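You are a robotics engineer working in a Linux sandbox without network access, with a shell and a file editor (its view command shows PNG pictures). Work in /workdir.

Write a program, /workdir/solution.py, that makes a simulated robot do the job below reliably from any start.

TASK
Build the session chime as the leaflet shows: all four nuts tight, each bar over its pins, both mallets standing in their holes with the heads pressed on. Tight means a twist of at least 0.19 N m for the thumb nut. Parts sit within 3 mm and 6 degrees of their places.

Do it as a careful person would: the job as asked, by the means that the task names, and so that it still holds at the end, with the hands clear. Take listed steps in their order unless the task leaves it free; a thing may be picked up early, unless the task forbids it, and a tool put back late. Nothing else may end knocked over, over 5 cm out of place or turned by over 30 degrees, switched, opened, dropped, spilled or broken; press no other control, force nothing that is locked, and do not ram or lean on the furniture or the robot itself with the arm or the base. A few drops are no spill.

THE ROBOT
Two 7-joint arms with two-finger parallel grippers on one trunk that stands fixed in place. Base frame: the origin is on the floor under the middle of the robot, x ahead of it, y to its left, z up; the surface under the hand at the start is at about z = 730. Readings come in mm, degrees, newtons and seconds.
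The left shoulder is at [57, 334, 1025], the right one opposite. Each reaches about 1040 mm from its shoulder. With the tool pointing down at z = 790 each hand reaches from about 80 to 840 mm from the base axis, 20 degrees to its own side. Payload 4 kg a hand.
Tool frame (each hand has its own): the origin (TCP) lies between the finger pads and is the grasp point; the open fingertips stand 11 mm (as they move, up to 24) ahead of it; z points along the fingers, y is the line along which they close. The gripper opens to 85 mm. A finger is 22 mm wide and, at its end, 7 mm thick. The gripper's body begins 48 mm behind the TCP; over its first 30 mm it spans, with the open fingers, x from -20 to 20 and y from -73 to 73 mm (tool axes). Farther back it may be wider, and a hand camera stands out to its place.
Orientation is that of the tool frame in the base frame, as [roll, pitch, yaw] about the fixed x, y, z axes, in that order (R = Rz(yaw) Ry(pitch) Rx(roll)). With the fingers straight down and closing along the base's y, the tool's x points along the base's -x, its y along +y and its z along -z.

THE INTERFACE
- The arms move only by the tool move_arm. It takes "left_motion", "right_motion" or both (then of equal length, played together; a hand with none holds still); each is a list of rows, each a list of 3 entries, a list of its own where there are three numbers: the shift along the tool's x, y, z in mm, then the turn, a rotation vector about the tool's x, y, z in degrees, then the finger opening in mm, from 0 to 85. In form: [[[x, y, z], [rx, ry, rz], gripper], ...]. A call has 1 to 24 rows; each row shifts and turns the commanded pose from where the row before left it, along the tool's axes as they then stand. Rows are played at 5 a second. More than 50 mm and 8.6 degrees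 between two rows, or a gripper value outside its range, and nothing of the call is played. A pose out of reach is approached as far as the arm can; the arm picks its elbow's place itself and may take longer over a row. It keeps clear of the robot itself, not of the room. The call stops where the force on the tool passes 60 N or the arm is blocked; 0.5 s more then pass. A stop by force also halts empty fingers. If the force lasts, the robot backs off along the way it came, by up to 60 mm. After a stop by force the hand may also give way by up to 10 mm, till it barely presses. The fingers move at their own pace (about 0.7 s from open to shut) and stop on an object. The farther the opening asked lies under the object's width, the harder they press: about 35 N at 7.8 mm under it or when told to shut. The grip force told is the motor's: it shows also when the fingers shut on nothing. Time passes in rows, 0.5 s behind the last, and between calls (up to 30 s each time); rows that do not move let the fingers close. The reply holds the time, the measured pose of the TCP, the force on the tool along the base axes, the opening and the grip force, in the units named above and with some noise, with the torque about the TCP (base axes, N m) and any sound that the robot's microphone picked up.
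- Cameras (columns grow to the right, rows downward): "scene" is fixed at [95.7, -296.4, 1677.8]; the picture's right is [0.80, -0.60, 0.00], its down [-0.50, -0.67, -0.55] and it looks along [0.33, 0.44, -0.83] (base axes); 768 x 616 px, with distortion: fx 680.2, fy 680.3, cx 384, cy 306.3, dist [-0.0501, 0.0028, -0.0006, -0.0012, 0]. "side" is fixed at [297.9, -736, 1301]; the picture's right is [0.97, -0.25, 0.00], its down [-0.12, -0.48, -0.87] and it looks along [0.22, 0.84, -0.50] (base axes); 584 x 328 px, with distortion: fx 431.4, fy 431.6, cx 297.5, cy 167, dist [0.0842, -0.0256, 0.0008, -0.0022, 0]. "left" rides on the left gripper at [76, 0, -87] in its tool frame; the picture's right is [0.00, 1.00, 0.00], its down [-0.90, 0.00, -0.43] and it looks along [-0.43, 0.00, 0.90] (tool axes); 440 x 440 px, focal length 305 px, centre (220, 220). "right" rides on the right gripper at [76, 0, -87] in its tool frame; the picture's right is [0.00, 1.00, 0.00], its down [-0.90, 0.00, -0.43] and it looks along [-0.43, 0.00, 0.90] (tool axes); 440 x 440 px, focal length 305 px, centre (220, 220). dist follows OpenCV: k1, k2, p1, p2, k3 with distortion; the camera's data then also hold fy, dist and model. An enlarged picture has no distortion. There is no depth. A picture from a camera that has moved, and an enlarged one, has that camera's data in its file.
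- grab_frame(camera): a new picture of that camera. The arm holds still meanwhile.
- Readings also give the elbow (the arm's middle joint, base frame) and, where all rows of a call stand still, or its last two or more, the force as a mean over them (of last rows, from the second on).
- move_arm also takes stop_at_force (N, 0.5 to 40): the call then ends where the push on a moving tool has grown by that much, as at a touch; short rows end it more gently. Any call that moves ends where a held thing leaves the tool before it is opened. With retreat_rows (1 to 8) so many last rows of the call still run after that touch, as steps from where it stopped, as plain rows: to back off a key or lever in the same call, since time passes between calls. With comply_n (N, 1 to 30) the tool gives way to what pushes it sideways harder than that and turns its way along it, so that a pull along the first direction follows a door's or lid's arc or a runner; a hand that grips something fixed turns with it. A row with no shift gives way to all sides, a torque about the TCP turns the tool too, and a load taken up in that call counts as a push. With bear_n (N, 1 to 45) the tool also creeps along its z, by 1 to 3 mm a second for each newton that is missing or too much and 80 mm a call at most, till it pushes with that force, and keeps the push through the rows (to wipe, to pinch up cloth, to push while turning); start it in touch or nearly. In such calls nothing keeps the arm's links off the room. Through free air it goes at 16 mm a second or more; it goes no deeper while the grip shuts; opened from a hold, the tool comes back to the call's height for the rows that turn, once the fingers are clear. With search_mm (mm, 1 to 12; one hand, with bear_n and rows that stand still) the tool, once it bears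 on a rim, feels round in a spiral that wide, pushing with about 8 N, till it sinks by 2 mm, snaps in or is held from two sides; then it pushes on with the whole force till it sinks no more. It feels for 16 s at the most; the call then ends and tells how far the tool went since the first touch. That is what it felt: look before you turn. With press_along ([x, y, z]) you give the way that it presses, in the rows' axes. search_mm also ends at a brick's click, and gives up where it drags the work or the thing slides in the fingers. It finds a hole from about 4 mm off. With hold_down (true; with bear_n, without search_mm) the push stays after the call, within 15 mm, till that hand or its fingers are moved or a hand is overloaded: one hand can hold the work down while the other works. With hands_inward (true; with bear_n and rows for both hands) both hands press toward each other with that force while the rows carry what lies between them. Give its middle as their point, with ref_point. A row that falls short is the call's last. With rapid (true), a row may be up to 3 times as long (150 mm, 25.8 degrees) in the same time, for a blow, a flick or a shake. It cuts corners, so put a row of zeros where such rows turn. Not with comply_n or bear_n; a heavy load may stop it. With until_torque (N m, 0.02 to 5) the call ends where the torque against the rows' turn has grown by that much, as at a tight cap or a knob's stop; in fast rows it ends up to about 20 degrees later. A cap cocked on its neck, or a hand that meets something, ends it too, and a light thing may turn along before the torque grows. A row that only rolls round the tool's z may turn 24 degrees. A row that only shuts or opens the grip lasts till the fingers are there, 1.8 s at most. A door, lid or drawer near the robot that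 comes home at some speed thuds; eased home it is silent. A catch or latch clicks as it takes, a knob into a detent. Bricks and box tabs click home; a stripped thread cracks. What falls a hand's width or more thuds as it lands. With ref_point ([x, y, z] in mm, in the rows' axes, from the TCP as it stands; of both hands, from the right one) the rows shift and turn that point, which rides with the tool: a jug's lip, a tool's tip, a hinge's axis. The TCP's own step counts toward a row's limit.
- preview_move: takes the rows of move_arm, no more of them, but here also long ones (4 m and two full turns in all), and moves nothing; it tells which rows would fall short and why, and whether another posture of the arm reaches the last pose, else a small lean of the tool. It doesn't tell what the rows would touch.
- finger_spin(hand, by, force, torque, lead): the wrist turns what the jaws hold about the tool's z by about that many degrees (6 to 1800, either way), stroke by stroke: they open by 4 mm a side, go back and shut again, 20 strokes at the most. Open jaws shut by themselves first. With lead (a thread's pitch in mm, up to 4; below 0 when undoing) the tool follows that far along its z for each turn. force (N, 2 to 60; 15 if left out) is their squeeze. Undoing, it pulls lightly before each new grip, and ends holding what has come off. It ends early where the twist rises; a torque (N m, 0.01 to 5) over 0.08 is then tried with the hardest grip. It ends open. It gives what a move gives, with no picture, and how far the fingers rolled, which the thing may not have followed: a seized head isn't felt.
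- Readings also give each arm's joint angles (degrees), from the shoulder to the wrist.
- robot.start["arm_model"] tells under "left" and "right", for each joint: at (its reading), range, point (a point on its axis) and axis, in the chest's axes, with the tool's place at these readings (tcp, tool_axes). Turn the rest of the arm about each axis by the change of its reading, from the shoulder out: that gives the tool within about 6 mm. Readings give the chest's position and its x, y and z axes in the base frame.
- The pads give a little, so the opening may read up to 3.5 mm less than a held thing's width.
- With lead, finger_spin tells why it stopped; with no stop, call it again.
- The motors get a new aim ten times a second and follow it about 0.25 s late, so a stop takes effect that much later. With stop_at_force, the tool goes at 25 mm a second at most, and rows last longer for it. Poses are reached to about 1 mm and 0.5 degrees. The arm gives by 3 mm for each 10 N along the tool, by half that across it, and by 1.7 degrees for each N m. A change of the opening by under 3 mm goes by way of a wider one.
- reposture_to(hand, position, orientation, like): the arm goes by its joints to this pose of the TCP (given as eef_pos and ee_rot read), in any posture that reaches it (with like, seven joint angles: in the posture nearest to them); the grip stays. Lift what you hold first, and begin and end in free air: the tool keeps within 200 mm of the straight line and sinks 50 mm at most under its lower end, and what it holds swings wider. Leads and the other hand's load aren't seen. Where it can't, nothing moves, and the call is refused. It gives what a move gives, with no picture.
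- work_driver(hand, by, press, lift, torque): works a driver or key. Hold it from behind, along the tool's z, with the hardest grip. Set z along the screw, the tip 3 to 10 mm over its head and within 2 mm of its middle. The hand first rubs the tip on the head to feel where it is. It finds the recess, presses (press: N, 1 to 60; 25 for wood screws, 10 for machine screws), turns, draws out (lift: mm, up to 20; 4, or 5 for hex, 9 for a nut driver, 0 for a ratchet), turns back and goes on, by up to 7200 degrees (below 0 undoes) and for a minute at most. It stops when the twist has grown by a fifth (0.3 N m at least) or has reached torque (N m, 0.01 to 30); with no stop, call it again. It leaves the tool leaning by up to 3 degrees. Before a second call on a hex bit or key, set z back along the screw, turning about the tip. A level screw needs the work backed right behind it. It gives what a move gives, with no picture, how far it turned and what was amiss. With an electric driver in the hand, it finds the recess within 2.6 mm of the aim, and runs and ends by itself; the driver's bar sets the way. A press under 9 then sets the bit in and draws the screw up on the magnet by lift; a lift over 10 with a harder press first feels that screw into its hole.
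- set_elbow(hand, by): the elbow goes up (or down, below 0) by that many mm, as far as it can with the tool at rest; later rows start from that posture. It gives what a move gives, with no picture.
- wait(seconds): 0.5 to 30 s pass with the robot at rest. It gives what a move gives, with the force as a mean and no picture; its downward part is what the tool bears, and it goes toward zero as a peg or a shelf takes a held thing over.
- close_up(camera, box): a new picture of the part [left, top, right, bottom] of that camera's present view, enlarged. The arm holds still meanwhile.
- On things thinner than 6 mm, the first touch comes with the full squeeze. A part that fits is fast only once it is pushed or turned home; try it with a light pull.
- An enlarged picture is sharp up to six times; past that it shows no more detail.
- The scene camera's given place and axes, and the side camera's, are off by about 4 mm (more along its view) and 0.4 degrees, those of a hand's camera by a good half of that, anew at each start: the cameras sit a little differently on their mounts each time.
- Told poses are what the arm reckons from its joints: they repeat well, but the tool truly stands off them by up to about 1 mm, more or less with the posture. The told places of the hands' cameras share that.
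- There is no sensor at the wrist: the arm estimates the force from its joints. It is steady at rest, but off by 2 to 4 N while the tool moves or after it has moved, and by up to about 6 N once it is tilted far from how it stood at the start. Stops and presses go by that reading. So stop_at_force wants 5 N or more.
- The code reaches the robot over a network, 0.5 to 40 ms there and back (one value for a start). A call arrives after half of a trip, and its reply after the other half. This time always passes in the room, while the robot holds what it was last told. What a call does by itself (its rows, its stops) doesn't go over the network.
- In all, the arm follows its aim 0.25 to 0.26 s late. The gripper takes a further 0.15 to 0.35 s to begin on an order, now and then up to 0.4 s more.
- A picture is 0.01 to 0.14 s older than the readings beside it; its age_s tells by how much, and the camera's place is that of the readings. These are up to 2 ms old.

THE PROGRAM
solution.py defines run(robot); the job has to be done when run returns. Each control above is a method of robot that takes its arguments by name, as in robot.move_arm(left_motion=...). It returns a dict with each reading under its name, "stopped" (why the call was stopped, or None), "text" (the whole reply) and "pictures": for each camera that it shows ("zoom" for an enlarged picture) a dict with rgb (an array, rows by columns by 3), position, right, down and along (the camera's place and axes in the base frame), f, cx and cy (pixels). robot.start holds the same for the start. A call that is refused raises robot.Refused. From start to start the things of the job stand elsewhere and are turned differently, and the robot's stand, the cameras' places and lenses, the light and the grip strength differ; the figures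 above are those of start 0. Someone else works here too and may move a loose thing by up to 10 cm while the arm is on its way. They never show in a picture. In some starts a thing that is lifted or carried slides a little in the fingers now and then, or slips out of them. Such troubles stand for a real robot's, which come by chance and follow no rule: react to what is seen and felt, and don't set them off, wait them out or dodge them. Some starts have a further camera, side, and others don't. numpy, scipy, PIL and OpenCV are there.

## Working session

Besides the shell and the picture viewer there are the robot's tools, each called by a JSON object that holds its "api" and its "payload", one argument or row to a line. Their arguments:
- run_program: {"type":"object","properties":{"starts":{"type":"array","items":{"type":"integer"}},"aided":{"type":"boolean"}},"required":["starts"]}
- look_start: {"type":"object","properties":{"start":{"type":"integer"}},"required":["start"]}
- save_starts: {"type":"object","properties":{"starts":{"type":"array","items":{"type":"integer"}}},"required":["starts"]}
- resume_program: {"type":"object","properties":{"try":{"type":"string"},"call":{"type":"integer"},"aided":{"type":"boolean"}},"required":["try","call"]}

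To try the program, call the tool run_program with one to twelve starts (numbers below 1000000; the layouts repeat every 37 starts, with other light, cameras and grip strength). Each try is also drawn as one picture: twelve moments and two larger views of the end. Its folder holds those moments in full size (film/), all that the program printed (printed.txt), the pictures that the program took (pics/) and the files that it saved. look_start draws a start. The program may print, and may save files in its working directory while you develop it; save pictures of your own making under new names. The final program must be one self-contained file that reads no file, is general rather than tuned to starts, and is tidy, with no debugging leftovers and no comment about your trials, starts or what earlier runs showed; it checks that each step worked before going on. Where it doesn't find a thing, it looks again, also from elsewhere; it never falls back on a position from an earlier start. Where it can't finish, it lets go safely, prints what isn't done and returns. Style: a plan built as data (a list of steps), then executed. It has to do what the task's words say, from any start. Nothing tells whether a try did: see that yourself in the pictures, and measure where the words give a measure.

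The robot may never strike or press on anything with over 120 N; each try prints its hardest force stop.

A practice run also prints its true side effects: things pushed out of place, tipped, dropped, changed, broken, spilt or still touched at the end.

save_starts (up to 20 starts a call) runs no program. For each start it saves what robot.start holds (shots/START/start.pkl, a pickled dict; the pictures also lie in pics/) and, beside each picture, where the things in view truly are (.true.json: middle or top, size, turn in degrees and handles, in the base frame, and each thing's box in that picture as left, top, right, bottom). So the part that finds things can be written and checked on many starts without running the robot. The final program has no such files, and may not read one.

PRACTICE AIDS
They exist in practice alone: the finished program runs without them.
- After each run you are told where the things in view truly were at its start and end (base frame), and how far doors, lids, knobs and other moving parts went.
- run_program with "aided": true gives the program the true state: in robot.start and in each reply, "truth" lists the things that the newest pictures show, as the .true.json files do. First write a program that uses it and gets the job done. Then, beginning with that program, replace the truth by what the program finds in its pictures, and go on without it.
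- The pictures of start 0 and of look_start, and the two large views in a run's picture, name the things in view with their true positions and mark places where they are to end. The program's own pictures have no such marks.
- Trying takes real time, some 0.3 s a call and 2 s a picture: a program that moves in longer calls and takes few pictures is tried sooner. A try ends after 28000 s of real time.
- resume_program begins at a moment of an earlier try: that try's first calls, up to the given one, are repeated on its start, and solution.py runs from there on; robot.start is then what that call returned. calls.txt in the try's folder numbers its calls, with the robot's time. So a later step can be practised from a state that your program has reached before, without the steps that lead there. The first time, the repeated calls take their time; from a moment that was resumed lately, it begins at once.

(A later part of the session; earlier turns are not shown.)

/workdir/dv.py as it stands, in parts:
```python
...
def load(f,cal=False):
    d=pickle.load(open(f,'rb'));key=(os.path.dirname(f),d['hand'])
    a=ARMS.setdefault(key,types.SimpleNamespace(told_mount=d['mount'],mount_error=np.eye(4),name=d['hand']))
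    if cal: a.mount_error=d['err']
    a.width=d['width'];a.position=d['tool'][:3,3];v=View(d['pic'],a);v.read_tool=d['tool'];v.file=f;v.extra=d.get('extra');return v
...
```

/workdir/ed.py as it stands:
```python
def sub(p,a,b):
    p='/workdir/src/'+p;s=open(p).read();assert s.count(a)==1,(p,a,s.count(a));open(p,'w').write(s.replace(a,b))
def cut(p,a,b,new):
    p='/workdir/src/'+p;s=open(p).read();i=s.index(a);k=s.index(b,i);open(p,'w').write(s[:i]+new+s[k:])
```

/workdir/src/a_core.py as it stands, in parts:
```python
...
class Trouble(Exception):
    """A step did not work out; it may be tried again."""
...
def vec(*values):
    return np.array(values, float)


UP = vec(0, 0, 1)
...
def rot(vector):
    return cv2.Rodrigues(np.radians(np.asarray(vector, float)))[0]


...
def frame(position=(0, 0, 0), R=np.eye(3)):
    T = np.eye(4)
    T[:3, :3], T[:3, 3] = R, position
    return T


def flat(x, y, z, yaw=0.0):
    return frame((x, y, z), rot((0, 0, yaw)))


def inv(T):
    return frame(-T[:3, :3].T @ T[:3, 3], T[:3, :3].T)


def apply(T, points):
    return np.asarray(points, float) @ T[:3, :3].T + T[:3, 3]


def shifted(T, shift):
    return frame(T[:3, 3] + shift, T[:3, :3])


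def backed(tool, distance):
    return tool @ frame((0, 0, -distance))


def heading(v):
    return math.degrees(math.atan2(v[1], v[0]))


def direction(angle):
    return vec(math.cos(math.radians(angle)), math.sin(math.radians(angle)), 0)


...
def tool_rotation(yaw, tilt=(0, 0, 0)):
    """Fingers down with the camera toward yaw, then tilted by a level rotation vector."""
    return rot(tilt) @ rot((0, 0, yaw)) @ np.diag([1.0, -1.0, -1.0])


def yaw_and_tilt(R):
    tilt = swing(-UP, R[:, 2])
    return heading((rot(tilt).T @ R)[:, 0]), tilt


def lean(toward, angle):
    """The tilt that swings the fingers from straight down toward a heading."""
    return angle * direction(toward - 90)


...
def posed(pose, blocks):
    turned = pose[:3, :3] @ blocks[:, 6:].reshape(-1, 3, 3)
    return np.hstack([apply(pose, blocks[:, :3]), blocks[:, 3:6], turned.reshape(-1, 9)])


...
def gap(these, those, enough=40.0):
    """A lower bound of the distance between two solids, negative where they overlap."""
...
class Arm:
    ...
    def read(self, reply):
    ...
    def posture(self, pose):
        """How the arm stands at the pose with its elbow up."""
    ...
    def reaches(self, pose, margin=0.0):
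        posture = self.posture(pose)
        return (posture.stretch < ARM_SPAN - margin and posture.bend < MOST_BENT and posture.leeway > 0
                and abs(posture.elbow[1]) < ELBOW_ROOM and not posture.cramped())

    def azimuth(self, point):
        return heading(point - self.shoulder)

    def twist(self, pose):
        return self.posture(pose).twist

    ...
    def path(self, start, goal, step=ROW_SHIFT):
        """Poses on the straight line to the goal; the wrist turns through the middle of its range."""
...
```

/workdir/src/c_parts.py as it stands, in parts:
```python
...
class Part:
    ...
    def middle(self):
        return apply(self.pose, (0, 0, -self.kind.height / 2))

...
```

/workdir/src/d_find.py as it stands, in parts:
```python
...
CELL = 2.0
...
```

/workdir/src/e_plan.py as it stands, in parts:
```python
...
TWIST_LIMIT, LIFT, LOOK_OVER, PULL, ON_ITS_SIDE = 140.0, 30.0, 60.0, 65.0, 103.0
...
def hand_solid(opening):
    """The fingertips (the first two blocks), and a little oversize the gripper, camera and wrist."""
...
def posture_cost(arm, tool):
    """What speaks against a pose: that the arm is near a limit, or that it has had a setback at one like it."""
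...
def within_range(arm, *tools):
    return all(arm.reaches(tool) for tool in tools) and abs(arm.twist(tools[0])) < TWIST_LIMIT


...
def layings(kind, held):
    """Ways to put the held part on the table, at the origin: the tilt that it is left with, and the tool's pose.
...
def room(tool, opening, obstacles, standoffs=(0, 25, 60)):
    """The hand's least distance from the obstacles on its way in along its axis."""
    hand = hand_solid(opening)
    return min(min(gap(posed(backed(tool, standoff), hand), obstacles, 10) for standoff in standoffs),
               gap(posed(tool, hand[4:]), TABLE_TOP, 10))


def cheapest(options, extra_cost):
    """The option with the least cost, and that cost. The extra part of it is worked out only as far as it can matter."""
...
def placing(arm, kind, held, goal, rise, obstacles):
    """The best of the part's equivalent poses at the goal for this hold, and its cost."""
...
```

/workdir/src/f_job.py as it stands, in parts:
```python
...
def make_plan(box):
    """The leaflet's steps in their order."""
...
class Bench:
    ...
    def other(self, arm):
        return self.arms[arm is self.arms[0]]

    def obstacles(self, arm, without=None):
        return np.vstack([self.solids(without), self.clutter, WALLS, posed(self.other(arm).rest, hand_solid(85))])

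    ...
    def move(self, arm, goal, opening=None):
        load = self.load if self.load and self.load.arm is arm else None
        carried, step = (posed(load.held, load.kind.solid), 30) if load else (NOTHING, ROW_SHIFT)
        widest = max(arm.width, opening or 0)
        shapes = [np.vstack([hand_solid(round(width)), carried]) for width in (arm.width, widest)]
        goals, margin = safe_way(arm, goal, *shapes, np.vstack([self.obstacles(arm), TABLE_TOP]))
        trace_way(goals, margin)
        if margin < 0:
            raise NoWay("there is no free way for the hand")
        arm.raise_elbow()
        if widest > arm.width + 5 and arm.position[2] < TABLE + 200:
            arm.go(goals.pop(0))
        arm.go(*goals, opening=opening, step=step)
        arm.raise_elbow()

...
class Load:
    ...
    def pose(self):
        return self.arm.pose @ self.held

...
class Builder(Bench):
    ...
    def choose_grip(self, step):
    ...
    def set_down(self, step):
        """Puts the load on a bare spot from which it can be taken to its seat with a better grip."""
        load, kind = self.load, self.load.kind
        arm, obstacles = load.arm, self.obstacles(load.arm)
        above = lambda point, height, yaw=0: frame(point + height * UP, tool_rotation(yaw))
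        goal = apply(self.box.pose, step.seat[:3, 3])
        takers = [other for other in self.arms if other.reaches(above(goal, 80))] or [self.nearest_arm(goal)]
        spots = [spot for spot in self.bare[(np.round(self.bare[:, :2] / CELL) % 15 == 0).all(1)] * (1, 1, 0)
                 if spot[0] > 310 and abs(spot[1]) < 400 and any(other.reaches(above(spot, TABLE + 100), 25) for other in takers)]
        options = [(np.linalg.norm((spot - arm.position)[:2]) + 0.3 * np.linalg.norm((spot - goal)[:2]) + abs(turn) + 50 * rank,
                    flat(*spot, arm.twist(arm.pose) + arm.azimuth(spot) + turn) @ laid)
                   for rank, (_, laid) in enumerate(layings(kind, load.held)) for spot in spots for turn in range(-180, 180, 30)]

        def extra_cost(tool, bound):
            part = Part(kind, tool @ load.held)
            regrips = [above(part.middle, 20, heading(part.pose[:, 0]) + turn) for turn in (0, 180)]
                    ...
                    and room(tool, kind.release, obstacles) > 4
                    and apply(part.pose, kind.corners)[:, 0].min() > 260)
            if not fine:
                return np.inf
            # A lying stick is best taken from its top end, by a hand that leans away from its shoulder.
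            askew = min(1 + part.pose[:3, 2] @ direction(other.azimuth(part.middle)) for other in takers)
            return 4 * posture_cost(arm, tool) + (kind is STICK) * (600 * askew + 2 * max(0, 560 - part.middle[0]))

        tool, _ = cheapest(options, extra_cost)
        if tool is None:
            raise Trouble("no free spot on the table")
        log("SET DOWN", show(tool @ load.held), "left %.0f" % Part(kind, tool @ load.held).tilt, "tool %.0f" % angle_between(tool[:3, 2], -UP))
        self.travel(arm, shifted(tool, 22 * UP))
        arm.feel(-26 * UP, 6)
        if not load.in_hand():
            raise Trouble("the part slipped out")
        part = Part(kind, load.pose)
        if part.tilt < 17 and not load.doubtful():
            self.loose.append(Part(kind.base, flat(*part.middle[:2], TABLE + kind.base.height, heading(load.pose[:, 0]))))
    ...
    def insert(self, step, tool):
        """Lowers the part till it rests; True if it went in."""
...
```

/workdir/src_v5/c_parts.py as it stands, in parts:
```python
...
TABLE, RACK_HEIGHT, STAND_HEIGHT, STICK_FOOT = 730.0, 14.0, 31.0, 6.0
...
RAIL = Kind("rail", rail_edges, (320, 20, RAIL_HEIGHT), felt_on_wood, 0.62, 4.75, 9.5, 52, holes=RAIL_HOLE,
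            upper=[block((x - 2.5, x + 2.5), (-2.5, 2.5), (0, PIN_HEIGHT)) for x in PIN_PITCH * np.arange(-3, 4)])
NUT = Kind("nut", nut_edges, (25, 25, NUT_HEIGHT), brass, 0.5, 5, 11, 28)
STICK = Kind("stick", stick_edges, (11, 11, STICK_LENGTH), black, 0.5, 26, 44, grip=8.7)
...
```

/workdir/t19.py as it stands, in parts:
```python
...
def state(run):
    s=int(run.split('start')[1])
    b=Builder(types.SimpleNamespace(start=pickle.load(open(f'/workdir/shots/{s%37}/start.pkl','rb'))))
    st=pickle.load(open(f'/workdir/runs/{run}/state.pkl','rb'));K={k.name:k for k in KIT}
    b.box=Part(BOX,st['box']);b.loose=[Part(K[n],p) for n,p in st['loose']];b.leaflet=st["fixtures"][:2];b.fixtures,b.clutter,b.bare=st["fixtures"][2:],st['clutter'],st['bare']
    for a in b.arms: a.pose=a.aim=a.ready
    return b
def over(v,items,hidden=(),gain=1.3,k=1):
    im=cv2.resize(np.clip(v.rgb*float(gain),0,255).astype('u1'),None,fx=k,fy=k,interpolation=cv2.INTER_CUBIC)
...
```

```bash
cd /workdir && python3 - <<'EOF'
import re
s=open('t19.py').read()
s=s.replace("    for a in b.arms: a.pose=a.aim=a.ready\n    return b\ndef over","    b.bare=np.vstack([b.bare+vec(2*i,0,0) for i in range(-3,4)])\n    for a in b.arms: a.pose=a.aim=a.ready\n    return b\ndef over")
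open('t19.py','w').write(s)
EOF
(timeout 570 python3 t51.py nut 14 1 > /tmp/a.txt 2>&1 &  (timeout 570 python3 t51.py rail 12 1) > /tmp/b.txt 2>&1; wait); cat /tmp/a.txt /tmp/b.txt
```

```text
5 nut [ 449. -270.] yaw 156 t90 r c-23 t22 | set t43 left 27 m16 | l c-93 t0 | place t0 m16 5s
16 nut [ 621. -212.] yaw 199 t180 r c61 t22 | set t58 left 100 m16 | l c-28 t34 | set t45 left 12 m16 | l c12 t0 | place t0 m16 13s
8 nut [549. 104.] yaw 348 t90 l c-33 t22 | set t60 left 9 m16 | l c6 t0 | place t0 m16 5s
10 nut [496. -99.] yaw 12 t90 r c-27 t17 | set t61 left 15 m16 | l c14 t0 | place t0 m16 7s
13 nut [ 627. -225.] yaw 188 t180 r c59 t28 | set t58 left 94 m16 | l c-16 t34 | set t43 left 28 m16 | l c-85 t0 | place t0 m16 21s
12 nut [ 350. -127.] yaw 4 t90 r c-26 t28 | set t54 left 12 m16 | r c8 t0 | place t0 m16 5s
19 nut [ 639. -263.] yaw 60 t90 r c-28 t28 | set t59 left 3 m16 | l c8 t0 | place t0 m16 3s
9 nut [ 623. -251.] yaw 257 t90 r c-4 t22 | set t55 left 21 m16 | l c-88 t0 | place t0 m16 4s
9 nut [651. 172.] yaw 209 t90 l c-18 t17 | set t49 left 27 m16 | l c-95 t0 | place t0 m16 5s
5 nut [ 456. -265.] yaw 84 t90 r c-22 t40 | set t31 left 24 m16 | r c-93 t0 | place t0 m16 6s
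6 nut [ 453. -171.] yaw 112 t180 r c51 t46 | set t49 left 85 m16 | l c-24 t34 | set t59 left 6 m16 | l c9 t0 | place t0 m16 34s
19 nut [ 584. -190.] yaw 308 t180 r c56 t28 | no free spot on the table 10s
6 nut [451. 129.] yaw 277 t180 l c48 t40 | no free spot on the table 23s
7 nut [ 512. -265.] yaw 49 t180 r c50 t34 | set t55 left 91 m16 | r c-33 t28 | set t48 left 15 m16 | r c7 t0 | place t0 m16 21s
5 rail [583. -28.] yaw 244 t90 NOGRIP 5s
12 rail [651.   7.] yaw 35 t90 l c7 t0 | set t43 left 47 m16 | l c-85 t0 | place t0 m16 14s
5 rail [649. -25.] yaw 91 t90 r c4 t0 | no free spot on the table 8s
12 rail [573.  10.] yaw 6 t90 r c7 t0 | no free spot on the table 8s
18 rail [513. -26.] yaw 323 t90 r c2 t0 | no free spot on the table 10s
18 rail [545. -81.] yaw 157 t90 r c-1 t0 | no free spot on the table 21s
13 rail [735.  47.] yaw 158 t90 l c8 t5 | set t43 left 42 m16 | r c-89 t0 | place t0 m16 10s
9 rail [580.  11.] yaw 330 t90 NOGRIP 5s
7 rail [646.   7.] yaw 94 t90 r c-3 t0 | no free spot on the table 15s
10 rail [614. -14.] yaw 210 t90 NOGRIP 5s
16 rail [709.  83.] yaw 171 t90 l c1 t0 | set t43 left 47 m16 | r c-89 t0 | place t0 m16 15s
0 rail [449.  78.] yaw 161 t90 l c3 t0 | no free spot on the table 7s
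```

```bash
cd /workdir && cat > t52.py <<'EOF'
from t51 import *
import collections
def diag(s,k,xy,yaw,t,idx=0):
    b=state(RUNS[s]);plan=make_plan(b.box.pose);step=[st for st in plan if st.kind is k][idx]
    for st in plan[:plan.index(step)]:
        b.fitted[st.title]=st.kind,st.seat;b.loose.remove([q for q in b.loose if q.kind is st.kind][0])
    if k.round: p=Part(k,frame((*xy,TABLE+(k.width if t==90 else k.height)/2),rot((0,0,yaw))@rot((0,t,0)))@frame((0,0,k.height/2)),True)
    else: p=Part(k,frame((*xy,TABLE+k.width/2),rot((0,0,yaw))@rot((90,0,0)))@frame((0,0,k.height/2)),True)
    b.loose=[q for q in b.loose if q.kind is not k]+[p]
    g=b.choose_grip(step);arm=g.arm;b.loose.remove(p);ob=b.obstacles(arm);kind=g.kind
    spots=b.bare[(np.round(b.bare[:, :2] / CELL) % 15 == 0).all(1)]*(1,1,0);spots=[q for q in spots if q[0]>310 and abs(q[1])<400]
    print('grip',arm.name,'twist %.0f'%arm.twist(g.tool),len(spots),'spots',[round(w[0]) for w in layings(kind,g.held)])
    _,laid=layings(kind,g.held)[0];print(' laid',np.round(yaw_and_tilt(laid[:3,:3])[1]),laid[:3,3].round())
    C=collections.Counter();sp=[]
    for q in spots:
        for turn in range(0,360,30):
            tool=flat(*q,turn)@laid;po=arm.posture(tool)
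            if not arm.reaches(tool): C['reach']+=1;continue
            if abs(po.twist)>TWIST_LIMIT: C['twist']+=1;continue
            if not within_range(arm,tool,shifted(tool,LIFT*UP),backed(tool,kind.depth+LOOK_OVER)): C['backed']+=1;continue
            if room(tool,kind.release,ob)<=4: C['room']+=1;continue
            C['ok']+=1;sp.append(gap(Part(kind,tool@g.held).solid,ob,70))
    print(' ',C,np.round(sorted(sp)[::-1][:12]))
diag(19,NUT,(584,-190),308,180);diag(6,NUT,(451,129),277,180);diag(12,RAIL,(573,10),6,90);diag(18,RAIL,(513,-26),90,90);diag(5,RAIL,(649,-25),91,90)
EOF
timeout 570 python3 t52.py
```

```text
grip right twist 27 617 spots [94, 100]
 laid [ -0. -58.   0.] [-19.   0. 751.]
  Counter({'reach': 6340, 'twist': 628, 'room': 307, 'backed': 117, 'ok': 12}) [58. 57. 55. 53. 51. 50. 48. 46. 46. 46. 40. 10.]
grip left twist -19 615 spots [79, 85, 91, 97]
 laid [  0. -61.   0.] [-20.  -0. 751.]
  Counter({'reach': 6438, 'twist': 588, 'room': 255, 'backed': 92, 'ok': 7}) [70 70 70 70 70 70 70]Traceback (most recent call last):
  File "/workdir/t52.py", line 24, in <module>
    diag(19,NUT,(584,-190),308,180);diag(6,NUT,(451,129),277,180);diag(12,RAIL,(573,10),6,90);diag(18,RAIL,(513,-26),90,90);diag(5,RAIL,(649,-25),91,90)
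                                                                  ~~~~^^^^^^^^^^^^^^^^^^^^^^^
  File "/workdir/t52.py", line 10, in diag
    g=b.choose_grip(step);arm=g.arm;b.loose.remove(p);ob=b.obstacles(arm);kind=g.kind
                              ^^^^^
AttributeError: 'NoneType' object has no attribute 'arm'
```

```bash
cd /workdir && cat > /tmp/e3.py <<'EOF'
import sys; sys.path.insert(0,'/workdir')
from ed import *
cut('f_job.py','''        spots = [spot for spot in self.bare[''','''        tool, _ = cheapest(options, extra_cost)
        if tool is None:
            raise Trouble("no free spot''','''        spots = self.bare[(np.round(self.bare[:, :2] / CELL) % 12 == 0).all(1)] * (1, 1, 0)
        costs = [np.linalg.norm((spot - arm.position)[:2]) + 0.3 * np.linalg.norm((spot - goal)[:2])
                 + 600 * all(not other.reaches(above(spot, TABLE + 100), 25) for other in takers) for spot in spots]
        turns = [(50 * rank + abs(turn), flat(0, 0, 0, yaw_and_tilt(arm.pose[:3, :3])[0] + arm.twist(arm.pose) * 0 + turn) @ laid)
                 for rank, (_, laid) in enumerate(layings(kind, load.held)) for turn in range(-180, 180, 20)]
        options = [(cost + more, shifted(laid, spot)) for cost, spot in zip(costs, spots) if spot[0] > 310 and abs(spot[1]) < 400
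                   for more, laid in turns]

        def extra_cost(tool, bound):
            if not within_range(arm, tool, shifted(tool, LIFT * UP), backed(tool, kind.depth + LOOK_OVER)):
                return np.inf
            part = Part(kind, tool @ load.held)
            spare = gap(part.solid, obstacles, 70)
            if spare < 14 or apply(part.pose, kind.corners)[:, 0].min() < 260 or room(tool, kind.release, obstacles) < 4:
                return np.inf
            regrips = [gap(posed(above(part.middle, 20, heading(part.pose[:, 0]) + turn), hand_solid(45)), obstacles, 12)
                       for turn in (0, 180)]
            # A lying stick is best taken from its top end, by a hand that leans away from its shoulder.
            askew = min(1 + part.pose[:3, 2] @ direction(other.azimuth(part.middle)) for other in takers)
            return (4 * posture_cost(arm, tool) + 15 * max(0, (32 if part.tilt < 17 else 60) - spare) + 15 * (24 - sum(regrips))
                    + (kind is STICK) * (600 * askew + 2 * max(0, 560 - part.middle[0])))

''')
sub('f_job.py',' + arm.twist(arm.pose) * 0 + turn)',' + turn)')
EOF
python3 /tmp/e3.py; (timeout 570 python3 t51.py nut 16 1 > /tmp/a.txt 2>&1 &  (timeout 570 python3 t51.py rail 12 1) > /tmp/b.txt 2>&1; wait); cat /tmp/a.txt /tmp/b.txt
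```

```text
5 nut [ 449. -270.] yaw 156 t90 r c-23 t22 | set t55 left 15 m16 | l c8 t0 | place t0 m16 5s
16 nut [ 621. -212.] yaw 199 t180 r c61 t22 | set t58 left 100 m16 | l c-29 t34 | set t56 left 0 m16 | l c13 t0 | place t0 m16 13s
8 nut [549. 104.] yaw 348 t90 l c-33 t22 | set t60 left 9 m16 | l c6 t0 | place t0 m16 5s
10 nut [496. -99.] yaw 12 t90 r c-27 t17 | set t49 left 27 m16 | r c-88 t0 | place t0 m16 8s
13 nut [ 627. -225.] yaw 188 t180 r c59 t28 | set t58 left 94 m16 | l c-29 t34 | set t45 left 12 m16 | l c14 t0 | place t0 m16 18s
12 nut [ 350. -127.] yaw 4 t90 r c-26 t28 | set t54 left 12 m16 | r c8 t0 | place t0 m16 5s
19 nut [ 639. -263.] yaw 60 t90 r c-28 t28 | set t47 left 15 m16 | l c8 t0 | place t0 m16 3s
9 nut [ 623. -251.] yaw 257 t90 r c-4 t22 | set t49 left 27 m16 | l c-89 t0 | place t0 m16 4s
9 nut [651. 172.] yaw 209 t90 l c-18 t17 | set t61 left 15 m16 | l c6 t0 | place t0 m16 4s
5 nut [ 456. -265.] yaw 84 t90 r c-22 t40 | set t43 left 12 m16 | r c5 t0 | place t0 m16 4s
6 nut [ 453. -171.] yaw 112 t180 r c51 t46 | set t49 left 85 m16 | l c-28 t28 | set t53 left 9 m16 | l c9 t0 | place t0 m16 30s
19 nut [ 584. -190.] yaw 308 t180 r c56 t28 | set t52 left 100 m16 | r c-34 t28 | set t55 left 9 m16 | r c6 t0 | place t0 m16 14s
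6 nut [451. 129.] yaw 277 t180 l c48 t40 | set t43 left 97 m16 | l c-21 t22 | set t43 left 27 m16 | l c-86 t0 | place t0 m16 30s
7 nut [ 512. -265.] yaw 49 t180 r c50 t34 | set t49 left 97 m16 | r c-21 t9 | set t55 left 27 m16 | r c-93 t0 | place t0 m16 19s
10 nut [ 476. -118.] yaw 121 t90 r c-35 t28 | set t35 left 27 m16 | r c-93 t0 | place t0 m16 6s
17 nut [629. -42.] yaw 305 t90 r c-27 t22 | set t47 left 21 m16 | r c-86 t0 | place t0 m16 5s
5 rail [583. -28.] yaw 244 t90 NOGRIP 5s
12 rail [651.   7.] yaw 35 t90 l c7 t0 | set t43 left 47 m16 | r c-85 t0 | place t0 m16 14s
5 rail [649. -25.] yaw 91 t90 r c4 t0 | set t43 left 47 m16 | l c-85 t0 | place t0 m16 10s
12 rail [573.  10.] yaw 6 t90 r c7 t0 | set t43 left 47 m-16 | r c-93 t0 | place t0 m16 9s
18 rail [513. -26.] yaw 323 t90 r c2 t0 | set t43 left 47 m16 | l c-81 t5 | place t5 m16 10s
18 rail [545. -81.] yaw 157 t90 r c-1 t0 | set t43 left 47 m16 | l c-86 t0 | place t0 m16 19s
13 rail [735.  47.] yaw 158 t90 l c8 t5 | set t43 left 42 m16 | r c-89 t0 | place t0 m16 9s
9 rail [580.  11.] yaw 330 t90 NOGRIP 5s
7 rail [646.   7.] yaw 94 t90 r c-3 t0 | set t43 left 47 m16 | l c-85 t0 | place t0 m16 16s
10 rail [614. -14.] yaw 210 t90 NOGRIP 4s
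16 rail [709.  83.] yaw 171 t90 l c1 t0 | set t43 left 47 m16 | l c-89 t0 | place t0 m16 15s
0 rail [449.  78.] yaw 161 t90 l c3 t0 | set t43 left 47 m-1 | r c-87 t0 | place t0 m16 8s
```

```bash
cd /workdir && python3 - <<'EOF'
import sys; sys.path.insert(0,'/workdir')
from ed import *
sub('f_job.py','''        if margin < 0:
            raise NoWay''','''        if margin < 0:
            arm.setbacks.append(goal)
            raise NoWay''')
EOF
cat > t53.py <<'EOF'
from t51 import *
import collections
for s in [0,1,3,4,5,6,7,8,9,10,11,12,13,15,16,17,18,19,39,51]:
    b=state(RUNS[s]);plan=make_plan(b.box.pose);out=[]
    for st in plan[:13]:
        b.fitted[st.title]=st.kind,st.seat;b.loose.remove([q for q in b.loose if q.kind is st.kind][0])
    for step in plan[13:15]:
        goal=b.box.pose@step.seat;o=[]
        for arm in b.arms:
            best=0
            for t in (58,62,68,73,78,85,90):
                ok=False
                for flip in (0,180):
                    R=tool_rotation(0,lean(0,t))@rot((0,0,flip));tool=frame(vec(0,0,-26)-12*R[:,2]*0,R)
                    ok|=placing(arm,STICK,inv(tool),goal,step.hover,b.obstacles(arm))[0] is not None
                o.append('+' if ok else '.')
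            o.append(' ')
        out.append(str(goal[:2,3].round())+' '+''.join(o));b.fitted[step.title]=step.kind,step.seat
    print(s,*out)
EOF
timeout 570 python3 t53.py
```

```text
0 [ 318. -118.] ++++... ++++++.  [ 377. -131.] +++++.. +++++.. 
1 [485. 212.] ++++... ++++...  [426. 207.] ++++... +++.+.. 
3 [611. -36.] +++++.. +++....  [671. -36.] +++++.. ....... 
4 [307.  63.] +++++++ ++++...  [299.   3.] ....... +++++++ 
5 [ 595. -201.] +++++.. ++++...  [ 535. -202.] ++++... +++++.. 
6 [526. -90.] ++++... +++++..  [586. -91.] +++++.. ....... 
7 [ 506. -202.] +++++.. ++++...  [ 566. -203.] +++++.. ++..... 
8 [484. 216.] ++++... ++++...  [529. 176.] ++++... +++++.. 
9 [ 575. -157.] ++++++. ++++...  [ 515. -157.] ++++... ++++... 
10 [ 564. -166.] +++++.. ++++...  [ 624. -166.] ++++++. +...... 
11 [254. -11.] +++++++ ++++++.  [263. -70.] +++.... +++++++ 
12 [263. -23.] +++++++ ++++++.  [282. -80.] ++++... +++++++ 
13 [602. 196.] ++++... ++++++.  [542. 194.] +++++.. +++++.. 
15 [ 623. -139.] ++++++. ++++...  [ 563. -142.] +++++.. ++++... 
16 [ 514. -140.] ++++... +++....  [ 574. -143.] +++++.. +++.... 
17 [522. 200.] ++++... +++++..  [462. 195.] +++.... +++++.. 
18 [ 353. -233.] +++++.. +++....  [ 411. -246.] ++++... +++.... 
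19 [ 575. -107.] +++++.. +++....  [ 515. -107.] ++++... +++.... 
39 [ 686. -139.] ++++... ++++...  [ 626. -140.] ++++++. +++++.. 
51 [ 483. -199.] +++++.. ++++...  [ 541. -213.] +++++.. ....... 
```

```bash
cd /workdir && (timeout 570 python3 t51.py stick 24 1 > /tmp/a.txt 2>&1 &  (timeout 570 python3 t51.py head 12 1;timeout 570 python3 t51.py bar 12 1) > /tmp/b.txt 2>&1; wait); cat /tmp/a.txt /tmp/b.txt | sed 's/ m16//g' | cut -c1-170
```

```text
5 stick [ 656. -252.] yaw 190 t90 r c64 t5 | set t4 left 90 | r c55 t0 | set t0 left 90 | r c55 t0 | set t0 left 90 | r c55 t0 | set t0 left 90 9s
16 stick [ 602. -298.] yaw 107 t90 l c-75 t17 | place t73 1s
11 stick [ 344. -151.] yaw 158 t90 r c-89 t5 | place t92 0s
18 stick [ 587. -352.] yaw 214 t90 r c56 t0 | set t0 left 90 | l c-74 t22 | place t69 3s
13 stick [677. 179.] yaw 295 t90 r c-44 t34 | place t57 1s
18 stick [ 533. -233.] yaw 64 t90 l c-67 t17 | place t73 1s
6 stick [ 626. -248.] yaw 348 t90 r c55 t0 | set t0 left 90 | r c-80 t17 | place t73 2s
15 stick [ 730. -176.] yaw 14 t90 r c58 t5 | set t5 left 90 | r c-76 t17 | place t74 4s
8 stick [642. -29.] yaw 349 t90 r c-71 t9 | place t83 1s
16 stick [ 542. -312.] yaw 195 t90 r c55 t0 | set t0 left 90 | r c54 t0 | set t0 left 90 | l c-54 t22 | place t76 5s
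17 stick [617.  30.] yaw 263 t90 l c87 t28 | set t24 left 90 | r c-75 t17 | place t75 3s
0 stick [ 430. -206.] yaw 224 t90 r c-89 t5 | place t85 0s
19 stick [ 671. -180.] yaw 7 t90 r c54 t0 | set t0 left 90 | l c-81 t17 | place t73 2s
12 stick [ 458. -180.] yaw 108 t90 l c-90 t0 | place t90 0s
10 stick [ 601. -277.] yaw 299 t90 r c-67 t22 | place t71 1s
18 stick [ 523. -242.] yaw 252 t90 r c-74 t22 | place t69 1s
18 stick [ 494. -278.] yaw 235 t90 r c-73 t22 | place t69 1s
19 stick [ 409. -190.] yaw 59 t90 r c71 t0 | set t0 left 90 | l c-79 t17 | place t75 5s
0 stick [ 547. -199.] yaw 305 t90 r c-77 t17 | place t75 1s
13 stick [ 672. -191.] yaw 179 t90 r c-60 t22 | place t72 1s
13 stick [ 674. -162.] yaw 72 t90 NOGRIP 1s
18 stick [ 508. -334.] yaw 284 t90 r c62 t0 | set t0 left 90 | r c-77 t17 | place t73 2s
11 stick [ 326. -198.] yaw 192 t90 r c-93 t5 | place t91 0s
18 stick [ 405. -292.] yaw 162 t90 r c72 t0 | set t0 left 90 | l c-74 t17 | place t74 3s
5 head [ 817. -332.] yaw 156 t90 r c-11 t34 | set t45 left 21 | r c-94 t0 | place t0 1s
16 head [ 638. -199.] yaw 8 t90 r c-23 t17 | set t55 left 18 | r c-96 t0 | place t0 2s
13 head [ 550. -194.] yaw 343 t90 r c-22 t34 | set t60 left 0 | l c4 t0 | place t0 3s
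15 head [ 550. -233.] yaw 268 t180 r c51 t34 | set t49 left 97 | r c-2 t5 | set t64 left 28 | r c-78 t28 | place t28 20s
18 head [ 665. -386.] yaw 339 t180 r c51 t46 | set t64 left 70 | r c-30 t34 | set t62 left 0 | r c10 t5 | place t5 18s
1 head [599. -73.] yaw 283 t180 l c54 t46 | set t64 left 70 | r c-26 t28 | set t53 left 9 | r c15 t0 | place t0 23s
16 head [ 482. -236.] yaw 33 t180 r c51 t34 | set t49 left 97 | r c-17 t5 | set t61 left 24 | l c-89 t0 | place t0 22s
1 head [ 455. -216.] yaw 254 t180 r c53 t40 | set t61 left 79 | l c-30 t34 | set t56 left 0 | l c5 t0 | place t0 30s
19 head [ 696. -270.] yaw 207 t180 r c49 t46 | set t64 left 70 | r c-28 t22 | set t60 left 9 | r c5 t0 | place t0 19s
15 head [ 692. -302.] yaw 150 t180 r c61 t17 | set t61 left 102 | r c-8 t28 | set t61 left 26 | r c-83 t17 | place t17 13s
5 head [ 463. -221.] yaw 140 t180 r c55 t40 | set t43 left 97 | r c-21 t5 | set t61 left 24 | r c-74 t5 | place t5 18s
0 head [ 449. -133.] yaw 118 t90 r c-19 t28 | set t61 left 12 | r c6 t0 | place t0 4s
5 blue b [671. -44.] yaw 40 t90 r c-5 t0 | set t46 left 44 | r c-92 t0 | place t0 18s
12 yellow [345. 192.] yaw 235 t90 l c-6 t0 | set t46 left 44 | l c-92 t0 | place t0 19s
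1 red ba [579. 114.] yaw 33 t90 l c-4 t0 | set t34 left 56 | r c-92 t0 | place t0 29s
5 pink b [671.  41.] yaw 106 t90 l c7 t0 | set t46 left 44 | r c-90 t0 | place t0 14s
13 purple [433. 204.] yaw 229 t90 l c-3 t0 | set t46 left 44 | l c-92 t0 | place t0 23s
16 blue b [559. 264.] yaw 183 t90 l c-6 t0 | set t46 left 44 | l c-91 t0 | place t0 12s
4 orange [749. 166.] yaw 108 t90 l c-4 t0 | set t34 left 56 | l c-90 t0 | place t0 11s
15 yellow [466. 253.] yaw 28 t90 l c-7 t0 | set t46 left 44 | l c-91 t0 | place t0 13s
18 pink b [593. 104.] yaw 261 t90 r c-1 t0 | set t46 left 44 | l c-79 t0 | place t0 26s
15 orange [669. 141.] yaw 203 t90 l c11 t0 | set t46 left 44 | l c-92 t0 | place t0 13s
6 blue b [681. 192.] yaw 306 t90 l c1 t0 | set t46 left 44 | l c-91 t0 | place t0 18s
5 red ba [551. 126.] yaw 55 t90 l c22 t5 | set t46 left 45 | l c-95 t0 | place t0 13s
```

```bash
cd /workdir && sed -i 's/^SEED=1/SEED=2/' src/x_right.py && ./mk x_right && python3 -c "import ast;ast.parse(open('solution.py').read())" && python3 -m pyflakes solution.py 2>&1 | head -20
```

```text
python3.13: No module named pyflakes
```

{"api": "run_program", "payload": {
  "starts": [40,43,44,46,48,49,50,53]
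}}

```text
start 40: the program ran to its end; ended at 1491 s after 558 calls; force stops 0; side effects: none; picture: runs/024_start40/film.png
truly, at the start (base frame, mm): sound box middle [641.0, 132.0, 758.0], turned -90.0 degrees; pin rail middle [765.0, 165.0, 743.0], turned -89.0 degrees; pin rail middle [826.0, 109.0, 743.0], turned -96.0 degrees; red bar middle [656.0, 419.0, 747.0], turned 5.0 degrees; orange bar middle [781.0, 430.0, 747.0], turned 5.0 degrees; yellow bar middle [572.0, 411.0, 747.0], turned 5.0 degrees; green bar middle [823.0, 433.0, 747.0], turned 5.0 degrees; blue bar middle [698.0, 422.0, 747.0], turned 5.0 degrees; purple bar middle [614.0, 415.0, 747.0], turned 5.0 degrees; pink bar middle [1001.0, 412.0, 733.0], turned -22.0 degrees; mallet stick middle [644.0, -154.0, 809.0], turned 78.0 degrees; mallet stick middle [693.0, -164.0, 809.0], turned 78.0 degrees; thumb nut middle [513.0, 144.0, 737.0], turned -155.0 degrees; thumb nut middle [448.0, -95.0, 737.0], turned -149.0 degrees; thumb nut middle [839.0, -109.0, 737.0], turned -52.0 degrees; thumb nut middle [773.0, -188.0, 737.0], turned -89.0 degrees
truly, at the end (base frame, mm): sound box middle [641.0, 132.0, 758.0], turned -90.0 degrees; pin rail middle [504.0, 120.0, 743.0], turned -85.0 degrees; pin rail middle [826.0, 109.0, 743.0], turned -96.0 degrees; red bar middle [456.0, 336.0, 733.0], turned -31.0 degrees; orange bar middle [781.0, 430.0, 747.0], turned 5.0 degrees; yellow bar middle [572.0, 411.0, 747.0], turned 5.0 degrees; green bar middle [823.0, 433.0, 747.0], turned 5.0 degrees; blue bar middle [698.0, 422.0, 747.0], turned 5.0 degrees; purple bar middle [614.0, 415.0, 747.0], turned 5.0 degrees; mallet stick middle [684.0, -87.0, 803.0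], turned 74.0 degrees; mallet stick middle [693.0, -164.0, 809.0], turned 78.0 degrees; thumb nut middle [639.0, 55.0, 746.0], turned -6.0 degrees; thumb nut middle [448.0, -95.0, 737.0], turned -149.0 degrees; thumb nut middle [839.0, -109.0, 737.0], turned -52.0 degrees; thumb nut middle [773.0, -188.0, 737.0], turned -89.0 degrees; mallet head middle [528.0, -168.0, 741.0], turned -84.0 degrees
n+ n+ n+ n- b+ b+ h+ h+ r+ r+ s+
fitted 0 real 2343 s cpu 561 elbows 466 -377 rss 519

start 43: the program ran to its end; ended at 1943 s after 738 calls; force stops 0; side effects: none; picture: runs/024_start43/film.png
truly, at the start (base frame, mm): sound box middle [558.0, 78.0, 758.0], turned -91.0 degrees; pin rail middle [693.0, 74.0, 743.0], turned -91.0 degrees; pin rail middle [738.0, 102.0, 743.0], turned 90.0 degrees; red bar middle [578.0, 375.0, 747.0], turned -4.0 degrees; orange bar middle [703.0, 366.0, 747.0], turned -4.0 degrees; yellow bar middle [494.0, 381.0, 747.0], turned -4.0 degrees; green bar middle [745.0, 362.0, 747.0], turned -4.0 degrees; blue bar middle [620.0, 372.0, 747.0], turned -4.0 degrees; purple bar middle [536.0, 378.0, 747.0], turned -4.0 degrees; pink bar middle [367.0, 98.0, 733.0], turned 72.0 degrees; mallet stick middle [628.0, -158.0, 809.0], turned 93.0 degrees; mallet stick middle [678.0, -155.0, 809.0], turned 93.0 degrees; thumb nut middle [583.0, -226.0, 737.0], turned 94.0 degrees; thumb nut middle [373.0, -17.0, 737.0], turned 30.0 degrees; thumb nut middle [441.0, -16.0, 737.0], turned -109.0 degrees; thumb nut middle [429.0, -96.0, 737.0], turned -93.0 degrees
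truly, at the end (base frame, mm): sound box middle [558.0, 78.0, 758.0], turned -91.0 degrees; pin rail middle [361.0, 336.0, 743.0], turned -83.0 degrees; pin rail middle [738.0, 102.0, 743.0], turned 90.0 degrees; red bar middle [578.0, 375.0, 747.0], turned -4.0 degrees; orange bar middle [703.0, 366.0, 747.0], turned -4.0 degrees; yellow bar middle [494.0, 381.0, 747.0], turned -4.0 degrees; green bar middle [745.0, 362.0, 747.0], turned -4.0 degrees; blue bar middle [608.0, 390.0, 747.0], turned -4.0 degrees; purple bar middle [536.0, 378.0, 747.0], turned -4.0 degrees; pink bar middle [367.0, 98.0, 733.0], turned 72.0 degrees; mallet stick middle [455.0, -237.0, 735.0], turned 41.0 degrees; mallet stick middle [678.0, -155.0, 809.0], turned 93.0 degrees; thumb nut middle [583.0, -226.0, 737.0], turned 94.0 degrees; thumb nut middle [373.0, -17.0, 737.0], turned 30.0 degrees; thumb nut middle [358.0, -263.0, 737.0], turned 66.0 degrees; thumb nut middle [429.0, -96.0, 737.0], turned -93.0 degrees
n+ n- b- h+ h+ r+ r+ s+
fitted 0 real 2941 s cpu 681 elbows 435 -513 rss 506

start 44: the program ran to its end; ended at 2314 s after 873 calls; force stops 0; side effects: none; picture: runs/024_start44/film.png
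truly, at the start (base frame, mm): sound box middle [537.0, -34.0, 758.0], turned -90.0 degrees; pin rail middle [673.0, 34.0, 743.0], turned -88.0 degrees; pin rail middle [721.0, -63.0, 743.0], turned -90.0 degrees; red bar middle [529.0, 303.0, 747.0], turned -3.0 degrees; orange bar middle [655.0, 298.0, 747.0], turned -3.0 degrees; yellow bar middle [445.0, 307.0, 747.0], turned -3.0 degrees; green bar middle [697.0, 296.0, 747.0], turned -3.0 degrees; blue bar middle [571.0, 301.0, 747.0], turned -3.0 degrees; purple bar middle [487.0, 305.0, 747.0], turned -3.0 degrees; pink bar middle [870.0, 179.0, 733.0], turned 84.0 degrees; mallet stick middle [630.0, -289.0, 809.0], turned 96.0 degrees; mallet stick middle [679.0, -283.0, 809.0], turned 96.0 degrees; thumb nut middle [623.0, -394.0, 737.0], turned -76.0 degrees; thumb nut middle [542.0, -278.0, 737.0], turned -69.0 degrees; thumb nut middle [315.0, -171.0, 737.0], turned -76.0 degrees; thumb nut middle [381.0, -59.0, 737.0], turned 34.0 degrees
truly, at the end (base frame, mm): sound box middle [537.0, -34.0, 758.0], turned -90.0 degrees; pin rail middle [409.0, -287.0, 743.0], turned 89.0 degrees; pin rail middle [721.0, -63.0, 743.0], turned -90.0 degrees; red bar middle [530.0, 303.0, 747.0], turned -2.0 degrees; orange bar middle [655.0, 298.0, 747.0], turned -3.0 degrees; yellow bar middle [409.0, 144.0, 733.0], turned -4.0 degrees; green bar middle [697.0, 296.0, 747.0], turned -3.0 degrees; blue bar middle [571.0, 301.0, 747.0], turned -3.0 degrees; purple bar middle [320.0, 29.0, 733.0], turned -100.0 degrees; pink bar middle [870.0, 179.0, 733.0], turned 84.0 degrees; mallet stick middle [528.0, -259.0, 757.0], turned -163.0 degrees; mallet stick middle [679.0, -283.0, 809.0], turned 96.0 degrees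; thumb nut middle [623.0, -394.0, 737.0], turned -76.0 degrees; thumb nut middle [337.0, 144.0, 737.0], turned 64.0 degrees; thumb nut middle [315.0, -171.0, 737.0], turned -76.0 degrees; thumb nut middle [381.0, -59.0, 737.0], turned 34.0 degrees
n+ n+ n+ n+ b- h+ h+ r+ r+ b+ s+
fitted 0 real 3218 s cpu 690 elbows 384 -406 rss 414

start 46: the program ran to its end; ended at 1807 s after 704 calls; force stops 0; side effects: none; picture: runs/024_start46/film.png
truly, at the start (base frame, mm): sound box middle [545.0, 11.0, 758.0], turned -90.0 degrees; pin rail middle [426.0, -61.0, 743.0], turned -79.0 degrees; pin rail middle [717.0, 24.0, 743.0], turned -87.0 degrees; red bar middle [569.0, 321.0, 747.0], turned -5.0 degrees; orange bar middle [695.0, 311.0, 747.0], turned -5.0 degrees; yellow bar middle [485.0, 328.0, 747.0], turned -5.0 degrees; green bar middle [737.0, 308.0, 747.0], turned -5.0 degrees; blue bar middle [611.0, 318.0, 747.0], turned -5.0 degrees; purple bar middle [527.0, 324.0, 747.0], turned -5.0 degrees; pink bar middle [910.0, 291.0, 733.0], turned -151.0 degrees; mallet stick middle [661.0, -198.0, 809.0], turned 96.0 degrees; mallet stick middle [710.0, -192.0, 809.0], turned 96.0 degrees; thumb nut middle [500.0, -334.0, 737.0], turned -112.0 degrees; thumb nut middle [646.0, -104.0, 737.0], turned 64.0 degrees; thumb nut middle [660.0, -292.0, 737.0], turned 155.0 degrees; thumb nut middle [800.0, -250.0, 737.0], turned 1.0 degrees
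truly, at the end (base frame, mm): sound box middle [545.0, 11.0, 758.0], turned -90.0 degrees; pin rail middle [312.0, 24.0, 743.0], turned -79.0 degrees; pin rail middle [717.0, 24.0, 743.0], turned -87.0 degrees; red bar middle [569.0, 321.0, 747.0], turned -5.0 degrees; orange bar middle [695.0, 311.0, 747.0], turned -5.0 degrees; yellow bar middle [485.0, 328.0, 747.0], turned -5.0 degrees; green bar middle [737.0, 308.0, 747.0], turned -5.0 degrees; blue bar middle [384.0, 191.0, 733.0], turned -36.0 degrees; purple bar middle [527.0, 324.0, 747.0], turned -5.0 degrees; mallet stick middle [626.0, -186.0, 803.0], turned 98.0 degrees; mallet stick middle [710.0, -192.0, 809.0], turned 96.0 degrees; thumb nut middle [500.0, -334.0, 737.0], turned -112.0 degrees; thumb nut middle [503.0, -240.0, 737.0], turned 43.0 degrees; thumb nut middle [660.0, -292.0, 737.0], turned 155.0 degrees; thumb nut middle [800.0, -250.0, 737.0], turned 1.0 degrees; mallet head middle [335.0, -192.0, 741.0], turned -166.0 degrees
n+ n+ n+ n+ b+ b+ h+ h+ r+ r+ b+ s+
fitted 0 real 2755 s cpu 561 elbows 382 -435 rss 489

start 48: the program ran to its end; ended at 2108 s after 865 calls; force stops 0; side effects: none; picture: runs/024_start48/film.png
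truly, at the start (base frame, mm): sound box middle [425.0, -14.0, 758.0], turned -171.0 degrees; pin rail middle [657.0, 41.0, 743.0], turned -86.0 degrees; pin rail middle [718.0, 37.0, 743.0], turned -88.0 degrees; red bar middle [649.0, 347.0, 747.0], turned -13.0 degrees; orange bar middle [772.0, 319.0, 747.0], turned -13.0 degrees; yellow bar middle [567.0, 365.0, 747.0], turned -13.0 degrees; green bar middle [813.0, 310.0, 747.0], turned -13.0 degrees; blue bar middle [690.0, 338.0, 747.0], turned -13.0 degrees; purple bar middle [608.0, 356.0, 747.0], turned -13.0 degrees; pink bar middle [479.0, 131.0, 733.0], turned -110.0 degrees; mallet stick middle [593.0, -226.0, 809.0], turned 81.0 degrees; mallet stick middle [643.0, -234.0, 809.0], turned 81.0 degrees; thumb nut middle [601.0, -377.0, 737.0], turned -92.0 degrees; thumb nut middle [435.0, -152.0, 737.0], turned -119.0 degrees; thumb nut middle [469.0, -320.0, 737.0], turned -25.0 degrees; thumb nut middle [625.0, -324.0, 737.0], turned -21.0 degrees
truly, at the end (base frame, mm): sound box middle [425.0, -14.0, 758.0], turned -171.0 degrees; pin rail middle [313.0, -360.0, 743.0], turned 99.0 degrees; pin rail middle [718.0, 37.0, 743.0], turned -88.0 degrees; red bar middle [649.0, 347.0, 747.0], turned -13.0 degrees; orange bar middle [772.0, 319.0, 747.0], turned -13.0 degrees; yellow bar middle [504.0, 240.0, 733.0], turned -53.0 degrees; green bar middle [813.0, 310.0, 747.0], turned -13.0 degrees; blue bar middle [690.0, 338.0, 747.0], turned -13.0 degrees; purple bar middle [384.0, -168.0, 733.0], turned -42.0 degrees; pink bar middle [479.0, 131.0, 733.0], turned -110.0 degrees; mallet stick middle [259.0, -155.0, 735.0], turned 116.0 degrees; mallet stick middle [643.0, -234.0, 809.0],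 turned 81.0 degrees; thumb nut middle [601.0, -377.0, 737.0], turned -92.0 degrees; thumb nut middle [360.0, 120.0, 737.0], turned 99.0 degrees; thumb nut middle [469.0, -320.0, 737.0], turned -25.0 degrees; thumb nut middle [625.0, -324.0, 737.0], turned -21.0 degrees
n+ n+ n+ n+ b+ b+ h+ h+ r+ r+ b+ s+
fitted 0 real 3036 s cpu 595 elbows 513 -438 rss 455

start 49: the program ran to its end; ended at 1808 s after 708 calls; force stops 0; side effects: none; picture: runs/024_start49/film.png
truly, at the start (base frame, mm): sound box middle [433.0, 2.0, 758.0], turned -162.0 degrees; pin rail middle [669.0, -14.0, 743.0], turned -88.0 degrees; pin rail middle [712.0, -54.0, 743.0], turned -91.0 degrees; red bar middle [488.0, 317.0, 747.0], turned -26.0 degrees; orange bar middle [602.0, 262.0, 747.0], turned -26.0 degrees; yellow bar middle [413.0, 354.0, 747.0], turned -26.0 degrees; green bar middle [640.0, 244.0, 747.0], turned -26.0 degrees; blue bar middle [526.0, 299.0, 747.0], turned -26.0 degrees; purple bar middle [451.0, 336.0, 747.0], turned -26.0 degrees; pink bar middle [564.0, 281.0, 747.0], turned -26.0 degrees; mallet stick middle [602.0, -276.0, 809.0], turned 70.0 degrees; mallet stick middle [649.0, -293.0, 809.0], turned 70.0 degrees; thumb nut middle [430.0, -239.0, 737.0], turned -49.0 degrees; thumb nut middle [365.0, -312.0, 737.0], turned -59.0 degrees; thumb nut middle [717.0, -293.0, 737.0], turned -58.0 degrees; thumb nut middle [821.0, -285.0, 737.0], turned 0.0 degrees
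truly, at the end (base frame, mm): sound box middle [433.0, 2.0, 758.0], turned -162.0 degrees; pin rail middle [480.0, -384.0, 743.0], turned 3.0 degrees; pin rail middle [712.0, -54.0, 743.0], turned -91.0 degrees; red bar middle [488.0, 317.0, 747.0], turned -26.0 degrees; orange bar middle [601.0, 263.0, 747.0], turned -26.0 degrees; yellow bar middle [413.0, 354.0, 747.0], turned -26.0 degrees; green bar middle [744.0, 264.0, 733.0], turned -28.0 degrees; blue bar middle [526.0, 299.0, 747.0], turned -26.0 degrees; purple bar middle [432.0, -144.0, 733.0], turned -61.0 degrees; pink bar middle [564.0, 281.0, 747.0], turned -26.0 degrees; mallet stick middle [488.0, -138.0, 803.0], turned 54.0 degrees; mallet stick middle [649.0, -293.0, 809.0], turned 70.0 degrees; thumb nut middle [600.0, -168.0, 737.0], turned -60.0 degrees; thumb nut middle [365.0, -312.0, 737.0], turned -59.0 degrees; thumb nut middle [717.0, -293.0, 737.0], turned -58.0 degrees; thumb nut middle [821.0, -285.0, 737.0], turned 0.0 degrees
n+ n+ n+ n+ b+ b+ h+ h+ r+ r+ b+ s+
fitted 0 real 2713 s cpu 562 elbows 353 -440 rss 508

start 50: the program ran to its end; ended at 2080 s after 874 calls; force stops 0; side effects: none; picture: runs/024_start50/film.png
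truly, at the start (base frame, mm): sound box middle [578.0, 27.0, 758.0], turned 92.0 degrees; pin rail middle [716.0, 5.0, 743.0], turned -101.0 degrees; pin rail middle [437.0, 93.0, 743.0], turned 94.0 degrees; red bar middle [582.0, 357.0, 747.0], turned 3.0 degrees; orange bar middle [708.0, 364.0, 747.0], turned 3.0 degrees; yellow bar middle [499.0, 353.0, 747.0], turned 3.0 degrees; green bar middle [750.0, 367.0, 747.0], turned 3.0 degrees; blue bar middle [624.0, 360.0, 747.0], turned 3.0 degrees; purple bar middle [540.0, 355.0, 747.0], turned 3.0 degrees; pink bar middle [666.0, 362.0, 747.0], turned 3.0 degrees; mallet stick middle [706.0, -258.0, 809.0], turned 80.0 degrees; mallet stick middle [755.0, -267.0, 809.0], turned 80.0 degrees; thumb nut middle [586.0, -232.0, 737.0], turned -172.0 degrees; thumb nut middle [645.0, -234.0, 737.0], turned 104.0 degrees; thumb nut middle [816.0, -285.0, 737.0], turned 146.0 degrees; thumb nut middle [507.0, -254.0, 737.0], turned -36.0 degrees
truly, at the end (base frame, mm): sound box middle [579.0, 27.0, 758.0], turned 92.0 degrees; pin rail middle [716.0, 5.0, 743.0], turned -101.0 degrees; pin rail middle [432.0, 48.0, 743.0], turned 93.0 degrees; red bar middle [582.0, 357.0, 747.0], turned 3.0 degrees; orange bar middle [708.0, 364.0, 747.0], turned 3.0 degrees; yellow bar middle [360.0, 145.0, 733.0], turned 15.0 degrees; green bar middle [383.0, 311.0, 733.0], turned 36.0 degrees; blue bar middle [624.0, 360.0, 747.0], turned 3.0 degrees; purple bar middle [540.0, 355.0, 747.0], turned 3.0 degrees; pink bar middle [666.0, 365.0, 747.0], turned 3.0 degrees; mallet stick middle [663.0, -245.0, 803.0], turned 119.0 degrees; mallet stick middle [755.0, -267.0, 809.0], turned 80.0 degrees; thumb nut middle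 [337.0, 264.0, 737.0], turned 81.0 degrees; thumb nut middle [645.0, -234.0, 737.0], turned 104.0 degrees; thumb nut middle [816.0, -285.0, 737.0], turned 146.0 degrees; thumb nut middle [507.0, -254.0, 737.0], turned -36.0 degrees
n- b+ b+ h+ h+ r+ r+ b+ s-
fitted 0 real 2927 s cpu 574 elbows 412 -416 rss 640

start 53: the program ran to its end; ended at 1219 s after 448 calls; force stops 0; side effects: none; picture: runs/024_start53/film.png
truly, at the start (base frame, mm): sound box middle [552.0, 27.0, 758.0], turned -93.0 degrees; pin rail middle [652.0, -10.0, 743.0], turned -91.0 degrees; pin rail middle [716.0, 65.0, 743.0], turned -81.0 degrees; red bar middle [475.0, 341.0, 747.0], turned 7.0 degrees; orange bar middle [600.0, 357.0, 747.0], turned 7.0 degrees; yellow bar middle [391.0, 331.0, 747.0], turned 7.0 degrees; green bar middle [642.0, 362.0, 747.0], turned 7.0 degrees; blue bar middle [516.0, 347.0, 747.0], turned 7.0 degrees; purple bar middle [433.0, 336.0, 747.0], turned 7.0 degrees; pink bar middle [558.0, 352.0, 747.0], turned 7.0 degrees; mallet stick middle [655.0, -264.0, 809.0], turned 98.0 degrees; mallet stick middle [704.0, -257.0, 809.0], turned 98.0 degrees; thumb nut middle [423.0, -127.0, 737.0], turned 173.0 degrees; thumb nut middle [488.0, -241.0, 737.0], turned 176.0 degrees; thumb nut middle [736.0, -376.0, 737.0], turned -174.0 degrees; thumb nut middle [720.0, -138.0, 737.0], turned 170.0 degrees
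truly, at the end (base frame, mm): sound box middle [552.0, 27.0, 758.0], turned -93.0 degrees; pin rail middle [652.0, -10.0, 743.0], turned -91.0 degrees; pin rail middle [337.0, 24.0, 743.0], turned 95.0 degrees; red bar middle [475.0, 341.0, 747.0], turned 7.0 degrees; orange bar middle [600.0, 357.0, 747.0], turned 7.0 degrees; yellow bar middle [391.0, 331.0, 747.0], turned 7.0 degrees; green bar middle [642.0, 362.0, 747.0], turned 7.0 degrees; blue bar middle [695.0, 192.0, 733.0], turned 19.0 degrees; purple bar middle [407.0, 121.0, 733.0], turned -22.0 degrees; pink bar middle [558.0, 352.0, 747.0], turned 7.0 degrees; mallet stick middle [558.0, -236.0, 735.0], turned 128.0 degrees; mallet stick middle [704.0, -257.0, 809.0], turned 98.0 degrees; thumb nut middle [423.0, -127.0, 737.0], turned 173.0 degrees; thumb nut middle [488.0, -241.0, 737.0], turned 176.0 degrees; thumb nut middle [736.0, -376.0, 737.0], turned -174.0 degrees; thumb nut middle [623.0, -85.0, 742.0], turned 130.0 degrees
n- b+ b+ h+ h+ r+ r+ b+ s+
fitted 0 real 1925 s cpu 484 elbows 402 -428 rss 417
```

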